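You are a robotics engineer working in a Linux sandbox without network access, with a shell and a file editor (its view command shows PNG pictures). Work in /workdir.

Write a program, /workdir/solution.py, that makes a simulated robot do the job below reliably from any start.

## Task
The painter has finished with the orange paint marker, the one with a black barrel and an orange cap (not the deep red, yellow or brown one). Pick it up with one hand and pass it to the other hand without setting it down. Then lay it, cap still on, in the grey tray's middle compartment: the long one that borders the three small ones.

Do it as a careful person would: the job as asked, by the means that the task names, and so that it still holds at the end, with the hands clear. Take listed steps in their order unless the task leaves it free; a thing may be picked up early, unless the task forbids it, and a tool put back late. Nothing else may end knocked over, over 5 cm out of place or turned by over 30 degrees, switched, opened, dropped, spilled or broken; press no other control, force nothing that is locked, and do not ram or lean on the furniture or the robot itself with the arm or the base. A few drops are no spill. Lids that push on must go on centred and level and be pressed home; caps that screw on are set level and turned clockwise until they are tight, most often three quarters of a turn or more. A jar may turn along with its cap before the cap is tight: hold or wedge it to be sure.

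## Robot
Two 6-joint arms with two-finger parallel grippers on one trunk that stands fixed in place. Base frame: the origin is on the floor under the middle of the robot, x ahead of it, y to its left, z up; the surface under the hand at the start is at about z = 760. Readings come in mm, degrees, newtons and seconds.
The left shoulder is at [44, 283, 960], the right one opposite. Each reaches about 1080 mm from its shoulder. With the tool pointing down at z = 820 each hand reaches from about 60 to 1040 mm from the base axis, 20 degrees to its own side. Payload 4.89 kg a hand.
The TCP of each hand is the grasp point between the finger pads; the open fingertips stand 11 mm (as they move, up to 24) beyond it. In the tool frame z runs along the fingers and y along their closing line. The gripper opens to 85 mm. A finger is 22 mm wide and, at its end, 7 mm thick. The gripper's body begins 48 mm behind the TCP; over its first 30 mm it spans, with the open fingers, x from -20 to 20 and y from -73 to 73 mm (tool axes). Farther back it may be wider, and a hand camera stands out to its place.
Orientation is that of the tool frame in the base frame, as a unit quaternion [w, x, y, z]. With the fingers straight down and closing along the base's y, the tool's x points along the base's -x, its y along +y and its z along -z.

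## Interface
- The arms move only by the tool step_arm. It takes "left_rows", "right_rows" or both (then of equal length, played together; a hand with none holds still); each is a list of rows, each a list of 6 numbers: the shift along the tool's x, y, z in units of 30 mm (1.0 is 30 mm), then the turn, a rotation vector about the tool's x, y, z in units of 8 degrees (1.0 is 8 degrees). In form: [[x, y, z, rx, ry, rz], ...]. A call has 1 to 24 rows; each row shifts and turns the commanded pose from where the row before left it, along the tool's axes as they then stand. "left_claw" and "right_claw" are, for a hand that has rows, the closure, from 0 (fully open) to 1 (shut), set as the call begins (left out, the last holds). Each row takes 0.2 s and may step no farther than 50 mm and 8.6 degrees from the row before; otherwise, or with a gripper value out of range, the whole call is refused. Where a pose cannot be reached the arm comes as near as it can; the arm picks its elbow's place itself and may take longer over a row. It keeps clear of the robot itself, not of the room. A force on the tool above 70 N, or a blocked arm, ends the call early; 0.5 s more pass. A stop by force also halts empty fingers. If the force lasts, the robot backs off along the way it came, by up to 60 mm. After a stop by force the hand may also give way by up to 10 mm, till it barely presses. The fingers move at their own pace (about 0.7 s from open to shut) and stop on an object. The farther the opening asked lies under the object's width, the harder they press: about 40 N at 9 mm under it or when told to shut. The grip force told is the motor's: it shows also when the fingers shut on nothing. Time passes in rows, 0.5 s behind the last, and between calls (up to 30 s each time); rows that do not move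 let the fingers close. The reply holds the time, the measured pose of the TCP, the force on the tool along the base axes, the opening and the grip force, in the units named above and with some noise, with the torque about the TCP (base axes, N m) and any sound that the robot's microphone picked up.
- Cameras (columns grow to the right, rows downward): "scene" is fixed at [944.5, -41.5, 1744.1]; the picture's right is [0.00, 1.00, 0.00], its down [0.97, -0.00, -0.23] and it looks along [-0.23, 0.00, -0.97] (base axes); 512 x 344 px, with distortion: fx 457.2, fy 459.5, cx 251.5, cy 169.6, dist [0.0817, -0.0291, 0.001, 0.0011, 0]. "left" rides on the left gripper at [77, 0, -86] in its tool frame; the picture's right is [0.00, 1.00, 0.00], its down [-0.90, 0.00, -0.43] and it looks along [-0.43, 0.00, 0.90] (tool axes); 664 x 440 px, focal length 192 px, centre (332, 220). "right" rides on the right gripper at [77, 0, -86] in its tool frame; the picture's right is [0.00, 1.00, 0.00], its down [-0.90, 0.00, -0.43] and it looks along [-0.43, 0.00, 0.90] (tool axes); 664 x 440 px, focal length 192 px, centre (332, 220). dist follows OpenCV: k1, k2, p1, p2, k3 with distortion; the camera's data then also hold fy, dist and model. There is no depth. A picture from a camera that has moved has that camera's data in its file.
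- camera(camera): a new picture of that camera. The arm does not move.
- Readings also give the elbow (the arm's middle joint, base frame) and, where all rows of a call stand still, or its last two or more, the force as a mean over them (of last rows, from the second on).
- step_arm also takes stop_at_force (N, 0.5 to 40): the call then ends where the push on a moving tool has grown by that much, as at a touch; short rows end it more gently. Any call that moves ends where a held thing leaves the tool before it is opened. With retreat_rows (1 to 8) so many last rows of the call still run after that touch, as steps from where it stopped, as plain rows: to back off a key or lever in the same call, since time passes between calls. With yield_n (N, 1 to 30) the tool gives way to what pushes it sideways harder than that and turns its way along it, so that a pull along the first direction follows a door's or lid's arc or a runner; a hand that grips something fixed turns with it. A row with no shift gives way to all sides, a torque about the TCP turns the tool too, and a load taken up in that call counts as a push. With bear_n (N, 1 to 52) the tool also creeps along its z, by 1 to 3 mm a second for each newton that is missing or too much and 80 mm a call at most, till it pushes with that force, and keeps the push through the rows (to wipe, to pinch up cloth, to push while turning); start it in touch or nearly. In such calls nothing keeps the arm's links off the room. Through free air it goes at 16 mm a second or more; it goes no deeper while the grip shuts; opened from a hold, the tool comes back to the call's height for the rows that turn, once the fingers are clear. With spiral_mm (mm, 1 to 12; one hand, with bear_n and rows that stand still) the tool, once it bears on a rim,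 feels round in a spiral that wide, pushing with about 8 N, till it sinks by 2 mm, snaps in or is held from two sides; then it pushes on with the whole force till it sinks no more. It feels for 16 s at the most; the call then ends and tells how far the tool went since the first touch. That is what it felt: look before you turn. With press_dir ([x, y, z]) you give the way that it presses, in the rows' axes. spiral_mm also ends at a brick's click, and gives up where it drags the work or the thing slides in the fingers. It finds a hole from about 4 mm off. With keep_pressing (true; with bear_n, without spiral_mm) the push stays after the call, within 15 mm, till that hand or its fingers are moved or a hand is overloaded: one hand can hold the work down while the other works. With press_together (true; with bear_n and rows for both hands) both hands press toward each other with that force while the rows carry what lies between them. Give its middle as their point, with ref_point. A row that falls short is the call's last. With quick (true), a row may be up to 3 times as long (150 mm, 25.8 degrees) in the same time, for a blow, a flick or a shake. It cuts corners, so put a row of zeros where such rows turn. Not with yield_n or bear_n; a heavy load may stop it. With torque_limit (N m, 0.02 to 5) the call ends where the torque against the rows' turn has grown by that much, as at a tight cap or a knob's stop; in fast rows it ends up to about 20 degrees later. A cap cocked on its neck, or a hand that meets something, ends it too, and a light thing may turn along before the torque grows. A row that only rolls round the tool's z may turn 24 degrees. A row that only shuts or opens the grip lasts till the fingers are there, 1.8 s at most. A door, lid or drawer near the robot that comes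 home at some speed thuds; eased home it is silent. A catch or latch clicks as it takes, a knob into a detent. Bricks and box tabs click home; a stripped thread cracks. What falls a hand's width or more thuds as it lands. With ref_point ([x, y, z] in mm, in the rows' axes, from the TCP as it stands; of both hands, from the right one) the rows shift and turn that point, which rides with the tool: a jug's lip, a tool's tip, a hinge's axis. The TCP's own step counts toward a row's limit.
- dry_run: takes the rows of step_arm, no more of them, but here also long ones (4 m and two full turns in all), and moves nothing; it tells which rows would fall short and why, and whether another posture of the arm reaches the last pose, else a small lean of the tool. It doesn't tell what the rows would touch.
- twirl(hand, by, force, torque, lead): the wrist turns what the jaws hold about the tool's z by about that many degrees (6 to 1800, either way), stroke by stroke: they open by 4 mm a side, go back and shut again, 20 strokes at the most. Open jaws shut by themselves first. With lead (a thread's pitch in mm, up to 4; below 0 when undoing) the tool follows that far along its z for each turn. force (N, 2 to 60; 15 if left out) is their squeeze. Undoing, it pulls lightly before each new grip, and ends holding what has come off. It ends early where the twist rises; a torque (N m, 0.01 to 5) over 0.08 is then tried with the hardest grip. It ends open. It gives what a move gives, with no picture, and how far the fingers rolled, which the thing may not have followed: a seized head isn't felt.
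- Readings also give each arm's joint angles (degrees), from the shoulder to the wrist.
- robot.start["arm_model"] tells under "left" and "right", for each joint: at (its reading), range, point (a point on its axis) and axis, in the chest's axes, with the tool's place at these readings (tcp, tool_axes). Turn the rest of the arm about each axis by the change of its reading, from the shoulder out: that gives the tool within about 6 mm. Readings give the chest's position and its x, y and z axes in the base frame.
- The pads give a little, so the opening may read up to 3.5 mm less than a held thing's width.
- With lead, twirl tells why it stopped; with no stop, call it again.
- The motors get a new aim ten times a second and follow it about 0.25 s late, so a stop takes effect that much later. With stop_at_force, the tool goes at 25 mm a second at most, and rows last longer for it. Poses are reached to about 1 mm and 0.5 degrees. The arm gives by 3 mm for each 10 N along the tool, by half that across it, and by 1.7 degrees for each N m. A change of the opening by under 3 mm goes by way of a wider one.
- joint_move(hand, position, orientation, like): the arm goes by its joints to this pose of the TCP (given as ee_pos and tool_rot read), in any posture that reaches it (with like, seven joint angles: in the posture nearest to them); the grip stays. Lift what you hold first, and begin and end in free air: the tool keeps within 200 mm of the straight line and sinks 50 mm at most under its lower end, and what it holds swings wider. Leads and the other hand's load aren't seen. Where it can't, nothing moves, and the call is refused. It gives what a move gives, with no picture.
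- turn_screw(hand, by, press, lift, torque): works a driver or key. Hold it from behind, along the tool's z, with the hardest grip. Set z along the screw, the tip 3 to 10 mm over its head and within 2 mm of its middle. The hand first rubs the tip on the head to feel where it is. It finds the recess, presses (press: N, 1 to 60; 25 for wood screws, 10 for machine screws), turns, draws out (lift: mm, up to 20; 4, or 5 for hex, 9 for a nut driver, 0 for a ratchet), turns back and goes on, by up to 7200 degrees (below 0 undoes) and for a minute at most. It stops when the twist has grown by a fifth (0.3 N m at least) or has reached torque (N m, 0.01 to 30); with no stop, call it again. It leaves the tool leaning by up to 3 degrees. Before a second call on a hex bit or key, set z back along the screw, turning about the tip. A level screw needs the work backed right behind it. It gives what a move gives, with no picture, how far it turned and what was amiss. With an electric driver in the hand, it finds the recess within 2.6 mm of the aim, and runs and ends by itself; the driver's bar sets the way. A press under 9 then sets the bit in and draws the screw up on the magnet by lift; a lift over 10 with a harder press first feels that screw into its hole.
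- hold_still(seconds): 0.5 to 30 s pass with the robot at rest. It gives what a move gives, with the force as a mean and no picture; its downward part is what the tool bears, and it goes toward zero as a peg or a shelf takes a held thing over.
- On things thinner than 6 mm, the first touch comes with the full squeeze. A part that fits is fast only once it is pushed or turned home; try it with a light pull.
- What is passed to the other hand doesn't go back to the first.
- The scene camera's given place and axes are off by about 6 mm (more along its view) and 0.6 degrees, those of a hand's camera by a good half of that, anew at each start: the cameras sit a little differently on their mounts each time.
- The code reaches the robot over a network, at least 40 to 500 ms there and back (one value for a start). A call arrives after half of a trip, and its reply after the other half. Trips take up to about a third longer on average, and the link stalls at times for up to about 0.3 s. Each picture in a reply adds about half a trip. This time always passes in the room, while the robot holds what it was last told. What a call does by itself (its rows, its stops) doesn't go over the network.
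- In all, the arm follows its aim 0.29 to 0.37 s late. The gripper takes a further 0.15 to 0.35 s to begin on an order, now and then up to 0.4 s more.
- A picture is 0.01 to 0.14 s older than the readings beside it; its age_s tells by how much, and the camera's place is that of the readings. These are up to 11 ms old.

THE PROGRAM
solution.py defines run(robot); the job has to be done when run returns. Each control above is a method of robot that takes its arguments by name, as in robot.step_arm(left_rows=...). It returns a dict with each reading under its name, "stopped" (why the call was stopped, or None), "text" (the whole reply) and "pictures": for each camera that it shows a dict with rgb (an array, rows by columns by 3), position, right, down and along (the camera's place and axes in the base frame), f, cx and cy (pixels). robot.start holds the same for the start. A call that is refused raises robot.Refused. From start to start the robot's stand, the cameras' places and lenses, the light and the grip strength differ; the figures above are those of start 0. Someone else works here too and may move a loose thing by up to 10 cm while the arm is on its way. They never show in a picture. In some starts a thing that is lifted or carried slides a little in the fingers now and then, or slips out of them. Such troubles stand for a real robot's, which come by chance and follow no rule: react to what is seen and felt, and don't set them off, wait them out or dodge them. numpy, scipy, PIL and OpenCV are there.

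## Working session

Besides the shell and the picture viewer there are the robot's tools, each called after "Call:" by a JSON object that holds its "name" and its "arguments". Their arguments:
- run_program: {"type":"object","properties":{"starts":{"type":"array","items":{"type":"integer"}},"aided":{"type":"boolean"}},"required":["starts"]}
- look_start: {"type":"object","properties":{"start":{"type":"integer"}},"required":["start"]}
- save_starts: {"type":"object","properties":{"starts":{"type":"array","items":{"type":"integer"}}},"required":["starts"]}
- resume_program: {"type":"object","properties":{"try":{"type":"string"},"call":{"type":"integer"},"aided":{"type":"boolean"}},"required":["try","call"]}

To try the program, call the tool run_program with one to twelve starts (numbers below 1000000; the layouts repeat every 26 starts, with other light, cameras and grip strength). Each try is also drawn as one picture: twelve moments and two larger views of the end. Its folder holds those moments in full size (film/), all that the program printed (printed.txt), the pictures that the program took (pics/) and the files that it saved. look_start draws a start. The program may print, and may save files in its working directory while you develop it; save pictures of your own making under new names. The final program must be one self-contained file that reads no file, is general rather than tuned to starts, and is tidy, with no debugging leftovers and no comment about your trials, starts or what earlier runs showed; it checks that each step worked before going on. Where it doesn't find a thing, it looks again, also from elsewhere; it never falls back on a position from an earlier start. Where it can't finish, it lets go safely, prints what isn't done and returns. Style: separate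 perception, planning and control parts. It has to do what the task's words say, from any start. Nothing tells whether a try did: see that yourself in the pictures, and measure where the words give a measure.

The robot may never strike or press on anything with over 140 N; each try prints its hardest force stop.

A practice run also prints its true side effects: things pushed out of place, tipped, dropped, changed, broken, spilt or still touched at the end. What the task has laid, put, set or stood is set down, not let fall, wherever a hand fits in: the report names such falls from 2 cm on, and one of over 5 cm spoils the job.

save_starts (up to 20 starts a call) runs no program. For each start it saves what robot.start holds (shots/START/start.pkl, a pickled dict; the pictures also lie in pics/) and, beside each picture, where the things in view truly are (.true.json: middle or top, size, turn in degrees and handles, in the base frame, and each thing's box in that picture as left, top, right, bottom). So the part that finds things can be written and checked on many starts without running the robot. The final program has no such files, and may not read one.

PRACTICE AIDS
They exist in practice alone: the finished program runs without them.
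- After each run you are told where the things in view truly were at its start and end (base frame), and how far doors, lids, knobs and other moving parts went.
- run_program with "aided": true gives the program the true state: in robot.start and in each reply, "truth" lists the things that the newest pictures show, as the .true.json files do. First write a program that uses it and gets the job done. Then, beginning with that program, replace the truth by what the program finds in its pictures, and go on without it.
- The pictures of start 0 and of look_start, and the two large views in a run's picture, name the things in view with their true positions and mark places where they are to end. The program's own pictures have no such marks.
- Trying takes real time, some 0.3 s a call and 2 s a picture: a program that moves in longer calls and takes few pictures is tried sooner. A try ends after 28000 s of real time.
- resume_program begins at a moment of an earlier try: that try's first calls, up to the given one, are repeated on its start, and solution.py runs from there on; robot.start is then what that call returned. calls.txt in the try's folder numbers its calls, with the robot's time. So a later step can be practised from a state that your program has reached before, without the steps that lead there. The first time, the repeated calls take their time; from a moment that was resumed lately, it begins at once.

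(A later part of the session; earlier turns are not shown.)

View /workdir/dev/a.png

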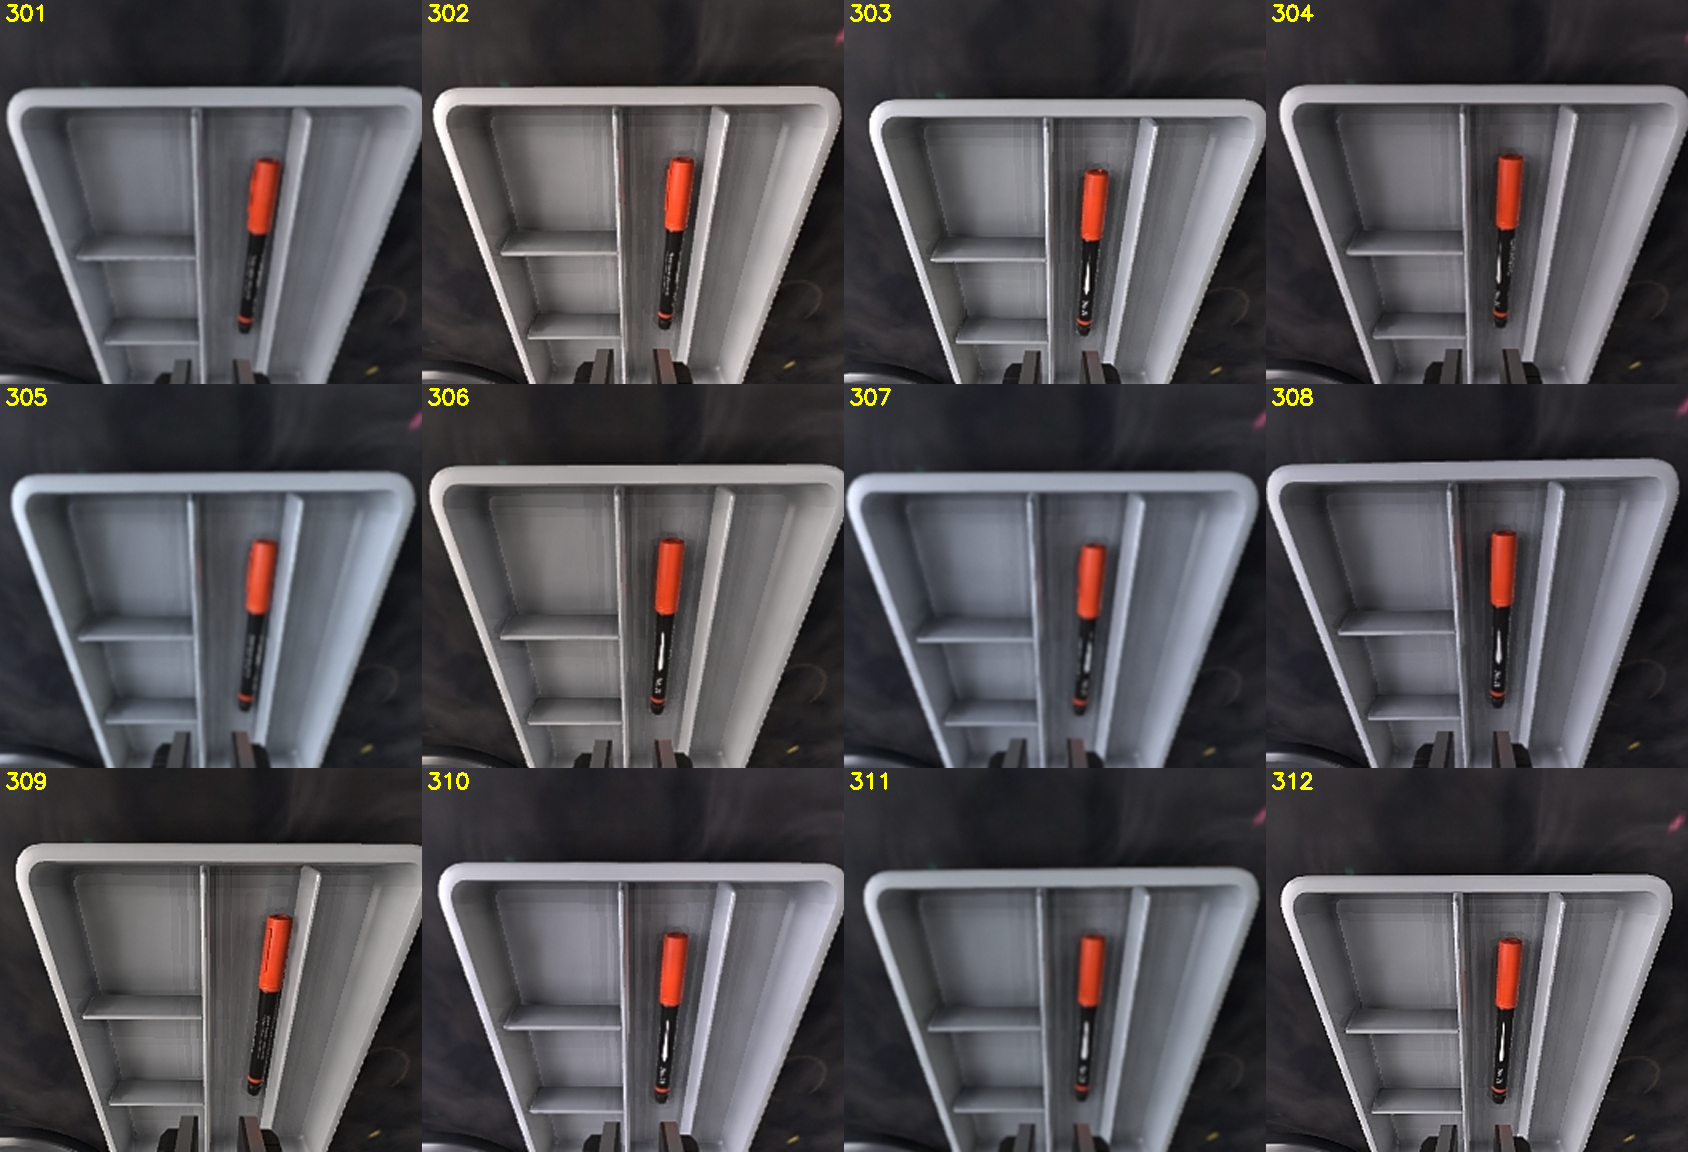

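View /workdir/runs/020_start303/film.png

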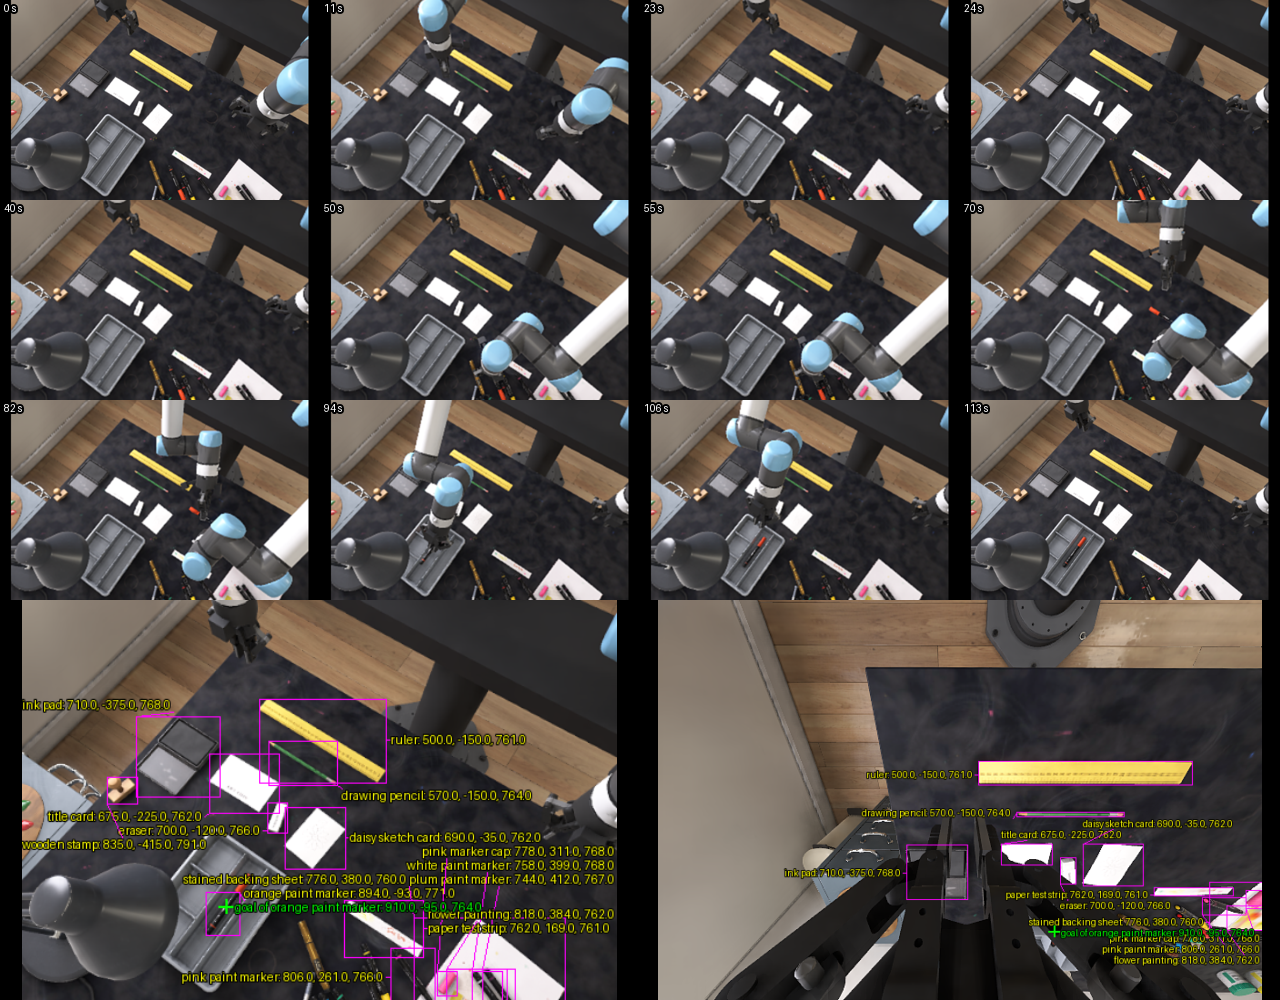

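Call:
{"name": "run_program", "arguments": {"starts": [1733,8420,27615,64009,130871,248356,391442,507793,662118,745037,883504,999271]}}

```text
start 1733: the program ran to its end; ended at 96 s after 61 calls; force stops 0; side effects: none; picture: runs/021_start1733/film.png
truly, at the start (base frame, mm): orange paint marker middle [848.0, 156.0, 767.0], turned -123.0 degrees; tray top [910.0, -94.0, 764.0], turned 0.0 degrees; pink marker cap middle [778.0, 311.0, 768.0], turned 147.0 degrees; pink paint marker middle [806.0, 261.0, 766.0], turned -110.0 degrees; paper test strip middle [762.0, 169.0, 761.0]; white paint marker middle [758.0, 399.0, 768.0], turned -155.0 degrees; plum paint marker middle [744.0, 412.0, 767.0], turned -125.0 degrees; title card middle [675.0, -225.0, 762.0]; stained backing sheet middle [776.0, 380.0, 760.0]; yellow paint marker middle [843.0, 206.0, 767.0], turned -123.0 degrees; drawing pencil middle [570.0, -150.0, 764.0], turned -90.0 degrees; flower painting middle [818.0, 384.0, 762.0]; eraser middle [700.0, -120.0, 766.0], turned -164.0 degrees; yellow marker cap middle [870.0, 246.0, 767.0], turned -123.0 degrees; red paint marker middle [875.0, 225.0, 767.0], turned -126.0 degrees; white marker cap middle [775.0, 444.0, 769.0], turned -155.0 degrees
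truly, at the end (base frame, mm): orange paint marker middle [892.0, -91.0, 771.0], turned -90.0 degrees; tray top [910.0, -94.0, 764.0], turned 0.0 degrees; ruler middle [500.0, -150.0, 761.0], turned -90.0 degrees; ink pad middle [710.0, -375.0, 768.0], turned -90.0 degrees; drawing pencil middle [570.0, -150.0, 764.0], turned -90.0 degrees; title card middle [675.0, -225.0, 762.0]; plum paint marker middle [744.0, 412.0, 767.0], turned -125.0 degrees; white paint marker middle [758.0, 399.0, 768.0], turned -155.0 degrees; pink marker cap middle [778.0, 311.0, 768.0], turned 147.0 degrees; stained backing sheet middle [776.0, 380.0, 760.0]; eraser middle [700.0, -120.0, 766.0], turned -164.0 degrees; plum marker cap middle [763.0, 457.0, 769.0], turned -126.0 degrees; white marker cap middle [775.0, 444.0, 769.0], turned -155.0 degrees; paper test strip middle [762.0, 169.0, 761.0]; pink paint marker middle [806.0, 261.0, 766.0], turned -110.0 degrees; flower painting middle [818.0, 384.0, 762.0]
truly, parts that move: desk lamp switch slides from 0 (shut) to 2 (open) mm: -0 at the start, -0 to -0 on the way, -0 at the end
Done: the orange marker lies in the tray's middle compartment.

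start 8420: the program ran to its end; ended at 95 s after 61 calls; force stops 0; side effects: none; picture: runs/021_start8420/film.png
truly, at the start (base frame, mm): orange paint marker middle [848.0, 156.0, 767.0], turned -123.0 degrees; tray top [910.0, -94.0, 764.0], turned 0.0 degrees; plum paint marker middle [744.0, 412.0, 767.0], turned -125.0 degrees; white paint marker middle [758.0, 399.0, 768.0], turned -155.0 degrees; plum marker cap middle [763.0, 457.0, 769.0], turned -126.0 degrees; white marker cap middle [775.0, 444.0, 769.0], turned -155.0 degrees; stained backing sheet middle [776.0, 380.0, 760.0]; pink marker cap middle [778.0, 311.0, 768.0], turned 147.0 degrees; ink pad middle [710.0, -375.0, 768.0], turned -90.0 degrees; flower painting middle [818.0, 384.0, 762.0]; title card middle [675.0, -225.0, 762.0]; dark blue marker cap middle [792.0, 528.0, 767.0], turned -37.0 degrees; pink paint marker middle [806.0, 261.0, 766.0], turned -110.0 degrees; dark blue paint marker middle [831.0, 499.0, 767.0], turned -37.0 degrees; wooden stamp middle [835.0, -415.0, 791.0], turned -10.0 degrees; dark green paint marker middle [852.0, 535.0, 767.0], turned -51.0 degrees
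truly, at the end (base frame, mm): orange paint marker middle [893.0, -80.0, 771.0], turned 88.0 degrees; tray top [910.0, -94.0, 764.0], turned 0.0 degrees; ruler middle [500.0, -150.0, 761.0], turned -90.0 degrees; drawing pencil middle [570.0, -150.0, 764.0], turned -90.0 degrees; ink pad middle [710.0, -375.0, 768.0], turned -90.0 degrees; title card middle [675.0, -225.0, 762.0]; plum paint marker middle [744.0, 412.0, 767.0], turned -125.0 degrees; white paint marker middle [758.0, 399.0, 768.0], turned -155.0 degrees; pink marker cap middle [778.0, 311.0, 768.0], turned 147.0 degrees; stained backing sheet middle [776.0, 380.0, 760.0]; eraser middle [700.0, -120.0, 766.0], turned -164.0 degrees; paper test strip middle [762.0, 169.0, 761.0]; pink paint marker middle [806.0, 261.0, 766.0], turned -110.0 degrees; flower painting middle [818.0, 384.0, 762.0]; wooden stamp middle [835.0, -415.0, 791.0], turned -10.0 degrees; daisy sketch card middle [690.0, -35.0, 762.0]
truly, parts that move: desk lamp switch slides from 0 (shut) to 2 (open) mm: -0 at the start, -0 to -0 on the way, -0 at the end
Done: the orange marker lies in the tray's middle compartment.

start 27615: the program ran to its end; ended at 103 s after 61 calls; force stops 0; side effects: none; picture: runs/021_start27615/film.png
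truly, at the start (base frame, mm): orange paint marker middle [898.0, 106.0, 767.0], turned -123.0 degrees; tray top [960.0, -144.0, 764.0], turned 0.0 degrees; ruler middle [550.0, -200.0, 761.0], turned -90.0 degrees; drawing pencil middle [620.0, -200.0, 764.0], turned -90.0 degrees; title card middle [725.0, -275.0, 762.0]; eraser middle [750.0, -170.0, 766.0], turned -164.0 degrees; daisy sketch card middle [740.0, -85.0, 762.0]; plum paint marker middle [794.0, 362.0, 767.0], turned -125.0 degrees; white paint marker middle [808.0, 349.0, 768.0], turned -155.0 degrees; pink marker cap middle [828.0, 261.0, 768.0], turned 147.0 degrees; plum marker cap middle [813.0, 407.0, 769.0], turned -126.0 degrees; stained backing sheet middle [826.0, 330.0, 760.0]; white marker cap middle [825.0, 394.0, 769.0], turned -155.0 degrees; flower painting middle [868.0, 334.0, 762.0]; ink pad middle [760.0, -425.0, 768.0], turned -90.0 degrees; pink paint marker middle [856.0, 211.0, 766.0], turned -110.0 degrees
truly, at the end (base frame, mm): orange paint marker middle [941.0, -129.0, 771.0], turned 88.0 degrees; tray top [960.0, -144.0, 764.0], turned 0.0 degrees; ruler middle [550.0, -200.0, 761.0], turned -90.0 degrees; drawing pencil middle [620.0, -200.0, 764.0], turned -90.0 degrees; title card middle [725.0, -275.0, 762.0]; ink pad middle [760.0, -425.0, 768.0], turned -90.0 degrees; plum paint marker middle [794.0, 362.0, 767.0], turned -125.0 degrees; eraser middle [750.0, -170.0, 766.0], turned -164.0 degrees; white paint marker middle [808.0, 349.0, 768.0], turned -155.0 degrees; plum marker cap middle [813.0, 407.0, 769.0], turned -126.0 degrees; stained backing sheet middle [826.0, 330.0, 760.0]; pink marker cap middle [828.0, 261.0, 768.0], turned 147.0 degrees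; white marker cap middle [825.0, 394.0, 769.0], turned -155.0 degrees; daisy sketch card middle [740.0, -85.0, 762.0]; flower painting middle [868.0, 334.0, 762.0]; pink paint marker middle [856.0, 211.0, 766.0], turned -110.0 degrees
truly, parts that move: desk lamp switch slides from 0 (shut) to 2 (open) mm: -0 at the start, -0 to -0 on the way, -0 at the end
Done: the orange marker lies in the tray's middle compartment.

start 64009: the program ran to its end; ended at 111 s after 61 calls; force stops 0; side effects: none; picture: runs/021_start64009/film.png
truly, at the start (base frame, mm): orange paint marker middle [898.0, 106.0, 767.0], turned -123.0 degrees; tray top [960.0, -144.0, 764.0], turned 0.0 degrees; drawing pencil middle [620.0, -200.0, 764.0], turned -90.0 degrees; title card middle [725.0, -275.0, 762.0]; eraser middle [750.0, -170.0, 766.0], turned -164.0 degrees; ruler middle [550.0, -200.0, 761.0], turned -90.0 degrees; ink pad middle [760.0, -425.0, 768.0], turned -90.0 degrees; daisy sketch card middle [740.0, -85.0, 762.0]; pink marker cap middle [828.0, 261.0, 768.0], turned 147.0 degrees; paper test strip middle [812.0, 119.0, 761.0]; wooden stamp middle [885.0, -465.0, 791.0], turned -10.0 degrees; plum paint marker middle [794.0, 362.0, 767.0], turned -125.0 degrees; marker tray middle [960.0, -160.0, 777.0], turned 0.0 degrees; pink paint marker middle [856.0, 211.0, 766.0], turned -110.0 degrees; white paint marker middle [808.0, 349.0, 768.0], turned -155.0 degrees; stained backing sheet middle [826.0, 330.0, 760.0]
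truly, at the end (base frame, mm): orange paint marker middle [944.0, -130.0, 771.0], turned 88.0 degrees; tray top [960.0, -144.0, 764.0], turned 0.0 degrees; ruler middle [550.0, -200.0, 761.0], turned -90.0 degrees; drawing pencil middle [620.0, -200.0, 764.0], turned -90.0 degrees; title card middle [725.0, -275.0, 762.0]; ink pad middle [760.0, -425.0, 768.0], turned -90.0 degrees; plum paint marker middle [794.0, 362.0, 767.0], turned -125.0 degrees; eraser middle [750.0, -170.0, 766.0], turned -164.0 degrees; white paint marker middle [808.0, 349.0, 768.0], turned -155.0 degrees; plum marker cap middle [813.0, 407.0, 769.0], turned -126.0 degrees; stained backing sheet middle [826.0, 330.0, 760.0]; pink marker cap middle [828.0, 261.0, 768.0], turned 147.0 degrees; white marker cap middle [825.0, 394.0, 769.0], turned -155.0 degrees; daisy sketch card middle [740.0, -85.0, 762.0]; flower painting middle [868.0, 334.0, 762.0]; dark blue marker cap middle [842.0, 478.0, 767.0], turned -37.0 degrees
truly, parts that move: desk lamp switch slides from 0 (shut) to 2 (open) mm: -0 at the start, -0 to -0 on the way, -0 at the end
Done: the orange marker lies in the tray's middle compartment.

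start 130871: the program ran to its end; ended at 231 s after 165 calls; force stops 0; side effects: none; picture: runs/021_start130871/film.png
truly, at the start (base frame, mm): orange paint marker middle [898.0, 106.0, 767.0], turned -123.0 degrees; tray top [960.0, -144.0, 764.0], turned 0.0 degrees; pink marker cap middle [828.0, 261.0, 768.0], turned 147.0 degrees; plum paint marker middle [794.0, 362.0, 767.0], turned -125.0 degrees; white paint marker middle [808.0, 349.0, 768.0], turned -155.0 degrees; stained backing sheet middle [826.0, 330.0, 760.0]; pink paint marker middle [856.0, 211.0, 766.0], turned -110.0 degrees; paper test strip middle [812.0, 119.0, 761.0]; ruler middle [550.0, -200.0, 761.0], turned -90.0 degrees; white marker cap middle [825.0, 394.0, 769.0], turned -155.0 degrees; plum marker cap middle [813.0, 407.0, 769.0], turned -126.0 degrees; flower painting middle [868.0, 334.0, 762.0]; drawing pencil middle [620.0, -200.0, 764.0], turned -90.0 degrees; yellow paint marker middle [893.0, 156.0, 767.0], turned -123.0 degrees; yellow marker cap middle [920.0, 196.0, 767.0], turned -123.0 degrees; red paint marker middle [925.0, 175.0, 767.0], turned -126.0 degrees
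truly, at the end (base frame, mm): orange paint marker middle [941.0, -143.0, 771.0], turned -90.0 degrees; tray top [960.0, -145.0, 764.0], turned 0.0 degrees; ruler middle [550.0, -200.0, 761.0], turned -90.0 degrees; drawing pencil middle [620.0, -200.0, 764.0], turned -90.0 degrees; title card middle [725.0, -275.0, 762.0]; ink pad middle [760.0, -425.0, 768.0], turned -90.0 degrees; plum paint marker middle [794.0, 362.0, 767.0], turned -125.0 degrees; eraser middle [750.0, -170.0, 766.0], turned -164.0 degrees; white paint marker middle [808.0, 349.0, 768.0], turned -155.0 degrees; plum marker cap middle [813.0, 407.0, 769.0], turned -126.0 degrees; stained backing sheet middle [826.0, 330.0, 760.0]; white marker cap middle [825.0, 394.0, 769.0], turned -155.0 degrees; pink marker cap middle [828.0, 261.0, 768.0], turned 147.0 degrees; daisy sketch card middle [740.0, -85.0, 762.0]; dark blue marker cap middle [842.0, 478.0, 767.0], turned -37.0 degrees; flower painting middle [868.0, 334.0, 762.0]
truly, parts that move: desk lamp switch slides from 0 (shut) to 2 (open) mm: -0 at the start, -0 to -0 on the way, -0 at the end
Trying again, as the marker isn't where it was seen.
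Trying again, as the marker isn't where it was seen.
Trying again, as the marker isn't where it was seen.
Trying again, as the marker isn't where it was seen.
Trying again, as the marker isn't where it was seen.
Trying again, as the marker isn't where it was seen.
Trying again, as the marker isn't where it was seen.
Trying again, as the marker isn't where it was seen.
Trying again, as the marker isn't where it was seen.
Trying again, as the marker isn't where it was seen.
Trying again, as the marker isn't where it was seen.
Trying again, as the marker isn't where it was seen.
Stopped, as 12 attempts failed. Not done: lay it in the tray, take the hands away.

start 248356: the program ran to its end; ended at 98 s after 61 calls; force stops 0; side effects: none; picture: runs/021_start248356/film.png
truly, at the start (base frame, mm): orange paint marker middle [848.0, 106.0, 767.0], turned -123.0 degrees; tray top [910.0, -144.0, 764.0], turned 0.0 degrees; ruler middle [500.0, -200.0, 761.0], turned -90.0 degrees; drawing pencil middle [570.0, -200.0, 764.0], turned -90.0 degrees; pink marker cap middle [778.0, 261.0, 768.0], turned 147.0 degrees; plum paint marker middle [744.0, 362.0, 767.0], turned -125.0 degrees; white paint marker middle [758.0, 349.0, 768.0], turned -155.0 degrees; stained backing sheet middle [776.0, 330.0, 760.0]; pink paint marker middle [806.0, 211.0, 766.0], turned -110.0 degrees; paper test strip middle [762.0, 119.0, 761.0]; title card middle [675.0, -275.0, 762.0]; white marker cap middle [775.0, 394.0, 769.0], turned -155.0 degrees; plum marker cap middle [763.0, 407.0, 769.0], turned -126.0 degrees; flower painting middle [818.0, 334.0, 762.0]; eraser middle [700.0, -170.0, 766.0], turned -164.0 degrees; yellow paint marker middle [843.0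, 156.0, 767.0], turned -123.0 degrees
truly, at the end (base frame, mm): orange paint marker middle [895.0, -142.0, 771.0], turned -91.0 degrees; tray top [910.0, -144.0, 764.0], turned 0.0 degrees; ruler middle [500.0, -200.0, 761.0], turned -90.0 degrees; drawing pencil middle [570.0, -200.0, 764.0], turned -90.0 degrees; title card middle [675.0, -275.0, 762.0]; ink pad middle [710.0, -425.0, 768.0], turned -90.0 degrees; plum paint marker middle [744.0, 362.0, 767.0], turned -125.0 degrees; white paint marker middle [758.0, 349.0, 768.0], turned -155.0 degrees; eraser middle [700.0, -170.0, 766.0], turned -164.0 degrees; stained backing sheet middle [776.0, 330.0, 760.0]; pink marker cap middle [778.0, 261.0, 768.0], turned 147.0 degrees; daisy sketch card middle [690.0, -85.0, 762.0]; flower painting middle [818.0, 334.0, 762.0]; pink paint marker middle [806.0, 211.0, 766.0], turned -110.0 degrees; paper test strip middle [762.0, 119.0, 761.0]; wooden stamp middle [835.0, -465.0, 791.0], turned -10.0 degrees
truly, parts that move: desk lamp switch slides from 0 (shut) to 2 (open) mm: -0 at the start, -0 to -0 on the way, -0 at the end
Done: the orange marker lies in the tray's middle compartment.

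start 391442: the program ran to its end; ended at 100 s after 61 calls; force stops 0; side effects: none; picture: runs/021_start391442/film.png
truly, at the start (base frame, mm): orange paint marker middle [848.0, 156.0, 767.0], turned -123.0 degrees; tray top [910.0, -94.0, 764.0], turned 0.0 degrees; pink marker cap middle [778.0, 311.0, 768.0], turned 147.0 degrees; plum paint marker middle [744.0, 412.0, 767.0], turned -125.0 degrees; white paint marker middle [758.0, 399.0, 768.0], turned -155.0 degrees; stained backing sheet middle [776.0, 380.0, 760.0]; drawing pencil middle [570.0, -150.0, 764.0], turned -90.0 degrees; ruler middle [500.0, -150.0, 761.0], turned -90.0 degrees; pink paint marker middle [806.0, 261.0, 766.0], turned -110.0 degrees; white marker cap middle [775.0, 444.0, 769.0], turned -155.0 degrees; plum marker cap middle [763.0, 457.0, 769.0], turned -126.0 degrees; flower painting middle [818.0, 384.0, 762.0]; paper test strip middle [762.0, 169.0, 761.0]; title card middle [675.0, -225.0, 762.0]; yellow paint marker middle [843.0, 206.0, 767.0], turned -123.0 degrees; eraser middle [700.0, -120.0, 766.0], turned -164.0 degrees
truly, at the end (base frame, mm): orange paint marker middle [893.0, -84.0, 771.0], turned -2.0 degrees; tray top [910.0, -94.0, 764.0], turned 0.0 degrees; ruler middle [500.0, -150.0, 761.0], turned -90.0 degrees; ink pad middle [710.0, -375.0, 768.0], turned -90.0 degrees; drawing pencil middle [570.0, -150.0, 764.0], turned -90.0 degrees; title card middle [675.0, -225.0, 762.0]; plum paint marker middle [744.0, 412.0, 767.0], turned -125.0 degrees; white paint marker middle [758.0, 399.0, 768.0], turned -155.0 degrees; pink marker cap middle [778.0, 311.0, 768.0], turned 147.0 degrees; stained backing sheet middle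 [776.0, 380.0, 760.0]; eraser middle [700.0, -120.0, 766.0], turned -164.0 degrees; plum marker cap middle [763.0, 457.0, 769.0], turned -126.0 degrees; white marker cap middle [775.0, 444.0, 769.0], turned -155.0 degrees; paper test strip middle [762.0, 169.0, 761.0]; pink paint marker middle [806.0, 261.0, 766.0], turned -110.0 degrees; flower painting middle [818.0, 384.0, 762.0]
truly, parts that move: desk lamp switch slides from 0 (shut) to 2 (open) mm: -0 at the start, -0 to -0 on the way, -0 at the end
Done: the orange marker lies in the tray's middle compartment.

start 507793: the program ran to its end; ended at 133 s after 61 calls; force stops 0; side effects: none; picture: runs/021_start507793/film.png
truly, at the start (base frame, mm): orange paint marker middle [898.0, 106.0, 767.0], turned -123.0 degrees; tray top [960.0, -144.0, 764.0], turned 0.0 degrees; drawing pencil middle [620.0, -200.0, 764.0], turned -90.0 degrees; title card middle [725.0, -275.0, 762.0]; ruler middle [550.0, -200.0, 761.0], turned -90.0 degrees; pink marker cap middle [828.0, 261.0, 768.0], turned 147.0 degrees; plum paint marker middle [794.0, 362.0, 767.0], turned -125.0 degrees; white paint marker middle [808.0, 349.0, 768.0], turned -155.0 degrees; paper test strip middle [812.0, 119.0, 761.0]; eraser middle [750.0, -170.0, 766.0], turned -164.0 degrees; ink pad middle [760.0, -425.0, 768.0], turned -90.0 degrees; pink paint marker middle [856.0, 211.0, 766.0], turned -110.0 degrees; stained backing sheet middle [826.0, 330.0, 760.0]; plum marker cap middle [813.0, 407.0, 769.0], turned -126.0 degrees; white marker cap middle [825.0, 394.0, 769.0], turned -155.0 degrees; flower painting middle [868.0, 334.0, 762.0]
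truly, at the end (base frame, mm): orange paint marker middle [943.0, -141.0, 771.0], turned -88.0 degrees; tray top [960.0, -143.0, 764.0], turned 0.0 degrees; ruler middle [550.0, -200.0, 761.0], turned -90.0 degrees; drawing pencil middle [620.0, -200.0, 764.0], turned -90.0 degrees; title card middle [725.0, -275.0, 762.0]; ink pad middle [760.0, -425.0, 768.0], turned -90.0 degrees; plum paint marker middle [794.0, 362.0, 767.0], turned -125.0 degrees; eraser middle [750.0, -170.0, 766.0], turned -164.0 degrees; white paint marker middle [808.0, 349.0, 768.0], turned -155.0 degrees; plum marker cap middle [813.0, 407.0, 769.0], turned -126.0 degrees; stained backing sheet middle [826.0, 330.0, 760.0]; pink marker cap middle [828.0, 261.0, 768.0], turned 147.0 degrees; white marker cap middle [825.0, 394.0, 769.0], turned -155.0 degrees; daisy sketch card middle [740.0, -85.0, 762.0]; flower painting middle [868.0, 334.0, 762.0]; dark blue marker cap middle [842.0, 478.0, 767.0], turned -37.0 degrees
truly, parts that move: desk lamp switch slides from 0 (shut) to 2 (open) mm: -0 at the start, -0 to -0 on the way, -0 at the end
Done: the orange marker lies in the tray's middle compartment.

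start 662118: the program ran to its end; ended at 106 s after 61 calls; force stops 0; side effects: none; picture: runs/021_start662118/film.png
truly, at the start (base frame, mm): orange paint marker middle [848.0, 156.0, 767.0], turned -123.0 degrees; tray top [910.0, -94.0, 764.0], turned 0.0 degrees; ruler middle [500.0, -150.0, 761.0], turned -90.0 degrees; drawing pencil middle [570.0, -150.0, 764.0], turned -90.0 degrees; title card middle [675.0, -225.0, 762.0]; ink pad middle [710.0, -375.0, 768.0], turned -90.0 degrees; eraser middle [700.0, -120.0, 766.0], turned -164.0 degrees; paper test strip middle [762.0, 169.0, 761.0]; pink marker cap middle [778.0, 311.0, 768.0], turned 147.0 degrees; pink paint marker middle [806.0, 261.0, 766.0], turned -110.0 degrees; daisy sketch card middle [690.0, -35.0, 762.0]; white paint marker middle [758.0, 399.0, 768.0], turned -155.0 degrees; yellow paint marker middle [843.0, 206.0, 767.0], turned -123.0 degrees; plum paint marker middle [744.0, 412.0, 767.0], turned -125.0 degrees; stained backing sheet middle [776.0, 380.0, 760.0]; red paint marker middle [875.0, 225.0, 767.0], turned -126.0 degrees
truly, at the end (base frame, mm): orange paint marker middle [891.0, -86.0, 771.0], turned -2.0 degrees; tray top [910.0, -94.0, 764.0], turned 0.0 degrees; ruler middle [500.0, -150.0, 761.0], turned -90.0 degrees; ink pad middle [710.0, -375.0, 768.0], turned -90.0 degrees; drawing pencil middle [570.0, -150.0, 764.0], turned -90.0 degrees; title card middle [675.0, -225.0, 762.0]; plum paint marker middle [744.0, 412.0, 767.0], turned -125.0 degrees; white paint marker middle [758.0, 399.0, 768.0], turned -155.0 degrees; pink marker cap middle [778.0, 311.0, 768.0], turned 147.0 degrees; stained backing sheet middle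 [776.0, 380.0, 760.0]; eraser middle [700.0, -120.0, 766.0], turned -164.0 degrees; plum marker cap middle [763.0, 457.0, 769.0], turned -126.0 degrees; white marker cap middle [775.0, 444.0, 769.0], turned -155.0 degrees; paper test strip middle [762.0, 169.0, 761.0]; pink paint marker middle [806.0, 261.0, 766.0], turned -110.0 degrees; flower painting middle [818.0, 384.0, 762.0]
truly, parts that move: desk lamp switch slides from 0 (shut) to 2 (open) mm: -0 at the start, -0 to -0 on the way, -0 at the end
Done: the orange marker lies in the tray's middle compartment.

start 745037: the program ran to its end; ended at 100 s after 61 calls; force stops 0; side effects: none; picture: runs/021_start745037/film.png
truly, at the start (base frame, mm): orange paint marker middle [848.0, 156.0, 767.0], turned -123.0 degrees; tray top [910.0, -94.0, 764.0], turned 0.0 degrees; title card middle [675.0, -225.0, 762.0]; plum paint marker middle [744.0, 412.0, 767.0], turned -125.0 degrees; white paint marker middle [758.0, 399.0, 768.0], turned -155.0 degrees; pink marker cap middle [778.0, 311.0, 768.0], turned 147.0 degrees; drawing pencil middle [570.0, -150.0, 764.0], turned -90.0 degrees; ink pad middle [710.0, -375.0, 768.0], turned -90.0 degrees; stained backing sheet middle [776.0, 380.0, 760.0]; white marker cap middle [775.0, 444.0, 769.0], turned -155.0 degrees; plum marker cap middle [763.0, 457.0, 769.0], turned -126.0 degrees; ruler middle [500.0, -150.0, 761.0], turned -90.0 degrees; pink paint marker middle [806.0, 261.0, 766.0], turned -110.0 degrees; eraser middle [700.0, -120.0, 766.0], turned -164.0 degrees; flower painting middle [818.0, 384.0, 762.0]; paper test strip middle [762.0, 169.0, 761.0]
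truly, at the end (base frame, mm): orange paint marker middle [891.0, -90.0, 771.0], turned -90.0 degrees; tray top [910.0, -94.0, 764.0], turned 0.0 degrees; ruler middle [500.0, -150.0, 761.0], turned -90.0 degrees; ink pad middle [710.0, -375.0, 768.0], turned -90.0 degrees; drawing pencil middle [570.0, -150.0, 764.0], turned -90.0 degrees; title card middle [675.0, -225.0, 762.0]; plum paint marker middle [744.0, 412.0, 767.0], turned -125.0 degrees; white paint marker middle [758.0, 399.0, 768.0], turned -155.0 degrees; pink marker cap middle [778.0, 311.0, 768.0], turned 147.0 degrees; stained backing sheet middle [776.0, 380.0, 760.0]; eraser middle [700.0, -120.0, 766.0], turned -164.0 degrees; plum marker cap middle [763.0, 457.0, 769.0], turned -126.0 degrees; white marker cap middle [775.0, 444.0, 769.0], turned -155.0 degrees; paper test strip middle [762.0, 169.0, 761.0]; pink paint marker middle [806.0, 261.0, 766.0], turned -110.0 degrees; flower painting middle [818.0, 384.0, 762.0]
truly, parts that move: desk lamp switch slides from 0 (shut) to 2 (open) mm: -0 at the start, -0 to -0 on the way, -0 at the end
Done: the orange marker lies in the tray's middle compartment.

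start 883504: the program ran to its end; ended at 101 s after 61 calls; force stops 0; side effects: none; picture: runs/021_start883504/film.png
truly, at the start (base frame, mm): orange paint marker middle [848.0, 106.0, 767.0], turned -123.0 degrees; tray top [910.0, -144.0, 764.0], turned 0.0 degrees; title card middle [675.0, -275.0, 762.0]; pink marker cap middle [778.0, 261.0, 768.0], turned 147.0 degrees; paper test strip middle [762.0, 119.0, 761.0]; ink pad middle [710.0, -425.0, 768.0], turned -90.0 degrees; pink paint marker middle [806.0, 211.0, 766.0], turned -110.0 degrees; white paint marker middle [758.0, 349.0, 768.0], turned -155.0 degrees; plum paint marker middle [744.0, 362.0, 767.0], turned -125.0 degrees; stained backing sheet middle [776.0, 330.0, 760.0]; eraser middle [700.0, -170.0, 766.0], turned -164.0 degrees; yellow paint marker middle [843.0, 156.0, 767.0], turned -123.0 degrees; wooden stamp middle [835.0, -465.0, 791.0], turned -10.0 degrees; drawing pencil middle [570.0, -200.0, 764.0], turned -90.0 degrees; flower painting middle [818.0, 334.0, 762.0]; white marker cap middle [775.0, 394.0, 769.0], turned -155.0 degrees
truly, at the end (base frame, mm): orange paint marker middle [892.0, -143.0, 771.0], turned -90.0 degrees; tray top [910.0, -145.0, 764.0], turned 0.0 degrees; ruler middle [500.0, -200.0, 761.0], turned -90.0 degrees; drawing pencil middle [570.0, -200.0, 764.0], turned -90.0 degrees; title card middle [675.0, -275.0, 762.0]; ink pad middle [710.0, -425.0, 768.0], turned -90.0 degrees; plum paint marker middle [744.0, 362.0, 767.0], turned -125.0 degrees; white paint marker middle [758.0, 349.0, 768.0], turned -155.0 degrees; eraser middle [700.0, -170.0, 766.0], turned -164.0 degrees; plum marker cap middle [763.0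, 407.0, 769.0], turned -126.0 degrees; stained backing sheet middle [776.0, 330.0, 760.0]; pink marker cap middle [778.0, 261.0, 768.0], turned 147.0 degrees; white marker cap middle [775.0, 394.0, 769.0], turned -155.0 degrees; daisy sketch card middle [690.0, -85.0, 762.0]; flower painting middle [818.0, 334.0, 762.0]; pink paint marker middle [806.0, 211.0, 766.0], turned -110.0 degrees
truly, parts that move: desk lamp switch slides from 0 (shut) to 2 (open) mm: -0 at the start, -0 to -0 on the way, -0 at the end
Done: the orange marker lies in the tray's middle compartment.

start 999271: the program ran to its end; ended at 103 s after 61 calls; force stops 0; side effects: none; picture: runs/021_start999271/film.png
truly, at the start (base frame, mm): orange paint marker middle [898.0, 106.0, 767.0], turned -123.0 degrees; tray top [960.0, -144.0, 764.0], turned 0.0 degrees; pink marker cap middle [828.0, 261.0, 768.0], turned 147.0 degrees; plum paint marker middle [794.0, 362.0, 767.0], turned -125.0 degrees; white paint marker middle [808.0, 349.0, 768.0], turned -155.0 degrees; stained backing sheet middle [826.0, 330.0, 760.0]; pink paint marker middle [856.0, 211.0, 766.0], turned -110.0 degrees; white marker cap middle [825.0, 394.0, 769.0], turned -155.0 degrees; plum marker cap middle [813.0, 407.0, 769.0], turned -126.0 degrees; paper test strip middle [812.0, 119.0, 761.0]; flower painting middle [868.0, 334.0, 762.0]; yellow paint marker middle [893.0, 156.0, 767.0], turned -123.0 degrees; ink pad middle [760.0, -425.0, 768.0], turned -90.0 degrees; yellow marker cap middle [920.0, 196.0, 767.0], turned -123.0 degrees; title card middle [725.0, -275.0, 762.0]; red paint marker middle [925.0, 175.0, 767.0], turned -126.0 degrees
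truly, at the end (base frame, mm): orange paint marker middle [941.0, -139.0, 771.0], turned -90.0 degrees; tray top [960.0, -144.0, 764.0], turned 0.0 degrees; ruler middle [550.0, -200.0, 761.0], turned -90.0 degrees; drawing pencil middle [620.0, -200.0, 764.0], turned -90.0 degrees; title card middle [725.0, -275.0, 762.0]; ink pad middle [760.0, -425.0, 768.0], turned -90.0 degrees; plum paint marker middle [794.0, 362.0, 767.0], turned -125.0 degrees; eraser middle [750.0, -170.0, 766.0], turned -164.0 degrees; white paint marker middle [808.0, 349.0, 768.0], turned -155.0 degrees; stained backing sheet middle [826.0, 330.0, 760.0]; pink marker cap middle [828.0, 261.0, 768.0], turned 147.0 degrees; daisy sketch card middle [740.0, -85.0, 762.0]; flower painting middle [868.0, 334.0, 762.0]; pink paint marker middle [856.0, 211.0, 766.0], turned -110.0 degrees; paper test strip middle [812.0, 119.0, 761.0]; wooden stamp middle [885.0, -465.0, 791.0], turned -10.0 degrees
truly, parts that move: desk lamp switch slides from 0 (shut) to 2 (open) mm: -0 at the start, -0 to -0 on the way, -0 at the end
Done: the orange marker lies in the tray's middle compartment.
```

```bash
cd /workdir && ls runs/021_start130871/pics/*.png | xargs -n1 basename | tr '\n' ' '; echo; sed -n 52,80p runs/021_start130871/calls.txt | tr '\n' ';'; echo; cat runs/021_start130871/pics/0*_right.json | head -c 700; echo; ls dev; cat dev/t_all.py | head -60
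```

```text
000_left.png 000_right.png 000_scene.png 002_left.png 004_left.png 007_left.png 010_right.png 012_right.png 015_right.png 019_scene.png 020_scene.png 022_right.png 027_left.png 030_left.png 035_left.png 048_right.png 050_right.png 062_right.png 065_right.png 073_right.png 076_right.png 078_scene.png 081_right.png 084_right.png 086_right.png 089_right.png 092_right.png 094_right.png 096_right.png 099_scene.png 102_right.png 104_right.png 107_right.png 109_scene.png 112_right.png 114_right.png 117_right.png 120_right.png 122_right.png 124_right.png 127_scene.png 130_right.png 132_right.png 135_right.png 137_scene.png 140_right.png 142_right.png 144_right.png 148_right.png 150_right.png 152_right.png 155_scene.png 158_right.png 160_right.png 162_right.png 165_right.png 167_scene.png 170_right.png 172_right.png 174_right.png 177_scene.png 180_right.png 182_right.png 184_right.png 186_right.png 189_scene.png 192_right.png 
52 86.5 s step_arm;53 89.0 s step_arm;54 90.1 s hold_still;55 91.4 s step_arm;56 93.0 s step_arm;57 94.7 s step_arm;58 94.8 s camera;59 97.5 s step_arm;60 97.5 s camera;61 101.2 s step_arm;62 101.2 s camera;63 101.4 s dry_run;64 105.0 s step_arm;65 105.0 s camera;66 106.6 s step_arm;67 106.7 s camera;68 109.3 s step_arm;69 109.3 s camera;70 109.5 s dry_run;71 110.5 s step_arm;72 110.6 s camera;73 112.7 s step_arm;74 112.7 s camera;75 114.7 s step_arm;76 114.8 s camera;77 117.5 s step_arm;78 117.6 s camera;79 121.2 s step_arm;80 121.3 s camera;
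{"position": [442.7, -207.0, 1161.1], "right": [0.0021, 1.0, -0.0005], "down": [0.9021, -0.0018, 0.4315], "along": [0.4315, -0.0013, -0.9021], "f": 191.8, "cx": 332.0, "cy": 220.0, "age_s": 0.02}{"position": [565.9, -174.7, 985.2], "right": [0.7075, 0.7067, -0.0011], "down": [0.6373, -0.6373, 0.4332], "along": [0.3054, -0.3072, -0.9013], "f": 191.8, "cx": 332.0, "cy": 220.0, "age_s": 0.035}{"position": [552.2, -229.3, 945.2], "right": [0.001, 1.0, -0.0012], "down": [0.6333, 0.0003, 0.774], "along": [0.774, -0.0015, -0.6333], "f": 191.8, "cx": 332.0, "cy": 220.0, "age_s": 0.016}{"position": [564.2, -283.7, 985.5], "right": [-0.705, 0.7092, -0.0036], "down": [0.6388, 0.6372, 0.4313], "along": 
a.png
all.pkl
b.png
build.sh
cal.py
clean.py
clean_prev.py
clear.py
col.pkl
col.py
exp_close.py
inject.py
inject2.py
lamp.py
lib0.py
log.py
m0.png
m18.png
m2.py
m9.png
meas.py
modes.py
mont.py
show.py
starts.py
summ.py
t_all.py
t_cap.py
t_close.py
t_col.py
t_free.py
t_one.py
t_over.py
t_seq.py
t_start.py
x_33.pkl
x_4.pkl
zoom.py
# find_lying_marker on every saved picture with truth; colour statistics
import pickle,sys,glob,numpy as np
sys.path.insert(0,'dev')
from clean import *
from multiprocessing import Pool
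np.set_printoptions(suppress=True,precision=2,linewidth=200)
def one(f):
    d=pickle.load(open(f,'rb')); T=d['truth']
    n=int(f[-6:-4])
    view=View(d['pic'],d['mount'] is not None,d['mount'] if d['mount'] is not None else np.zeros(6))
    r=sight_marker(view); r=r and (r.marker,r)
    out=dict(f=f,n=n,cam=d['cam'],found=r is not None)
    if r is not None:
        m,s=r; out.update(col=s.cap.colour,hue=s.cap.hue,sat=s.cap.saturation,err=outline_error(m,s),area=s.cap.area,ring=s.ring.area,tail=m.tail)
        side = unit(np.cross(m.axis, view.origin - m.tail))
        middle = m.at(np.linspace(RING_STATION + 8, CAP_START - 8, 12))
        pixels = view.project(np.array([middle + offset * side for offset in (-4.0, -2.0, 0.0, 2.0, 4.0)]))
        values = cv2.remap(view.rgb.max(-1).astype(np.float32), pixels.astype(np.float32), None, cv2.INTER_LINEAR)
        out['dark']=np.median(values.min(0))/s.cap.colour[0]
        if 'orange paint marker' in T and 'orange marker cap' in T:
            b, c = np.array(T['orange paint marker']['centre']), np.array(T['orange marker cap']['centre']); a=unit(c-b)
            out['d']=m.level_distance_to(Marker(b-61.5*a,a))
    return out
if __name__=='__main__':
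    fs=sorted(sum([glob.glob('runs/%s_start*/p*.pkl'%r) for r in sys.argv[1:]],[]))
    R=Pool(4).map(one,fs); pickle.dump(R,open('dev/all.pkl','wb'))
    for n in sorted({r['n'] for r in R}):
        A=[r for r in R if r['n']==n]; F=[r for r in A if r['found']]
        if not F: print(n,0,len(A)); continue
        g=lambda k:np.array([r[k] for r in F if k in r] or [0])
        print(n,len(F),len(A),'R %d-%d'%(g('col')[:,0].min(),g('col')[:,0].max()),'hue %.2f-%.2f'%(g('hue').min(),g('hue').max()),'sat>%.2f'%g('sat').min(),'err<%.2f'%g('err').max(),'dark<%.2f'%g('dark').max(),'ring>%d'%g('ring').min(),'d<%.1f'%g('d').max())
```

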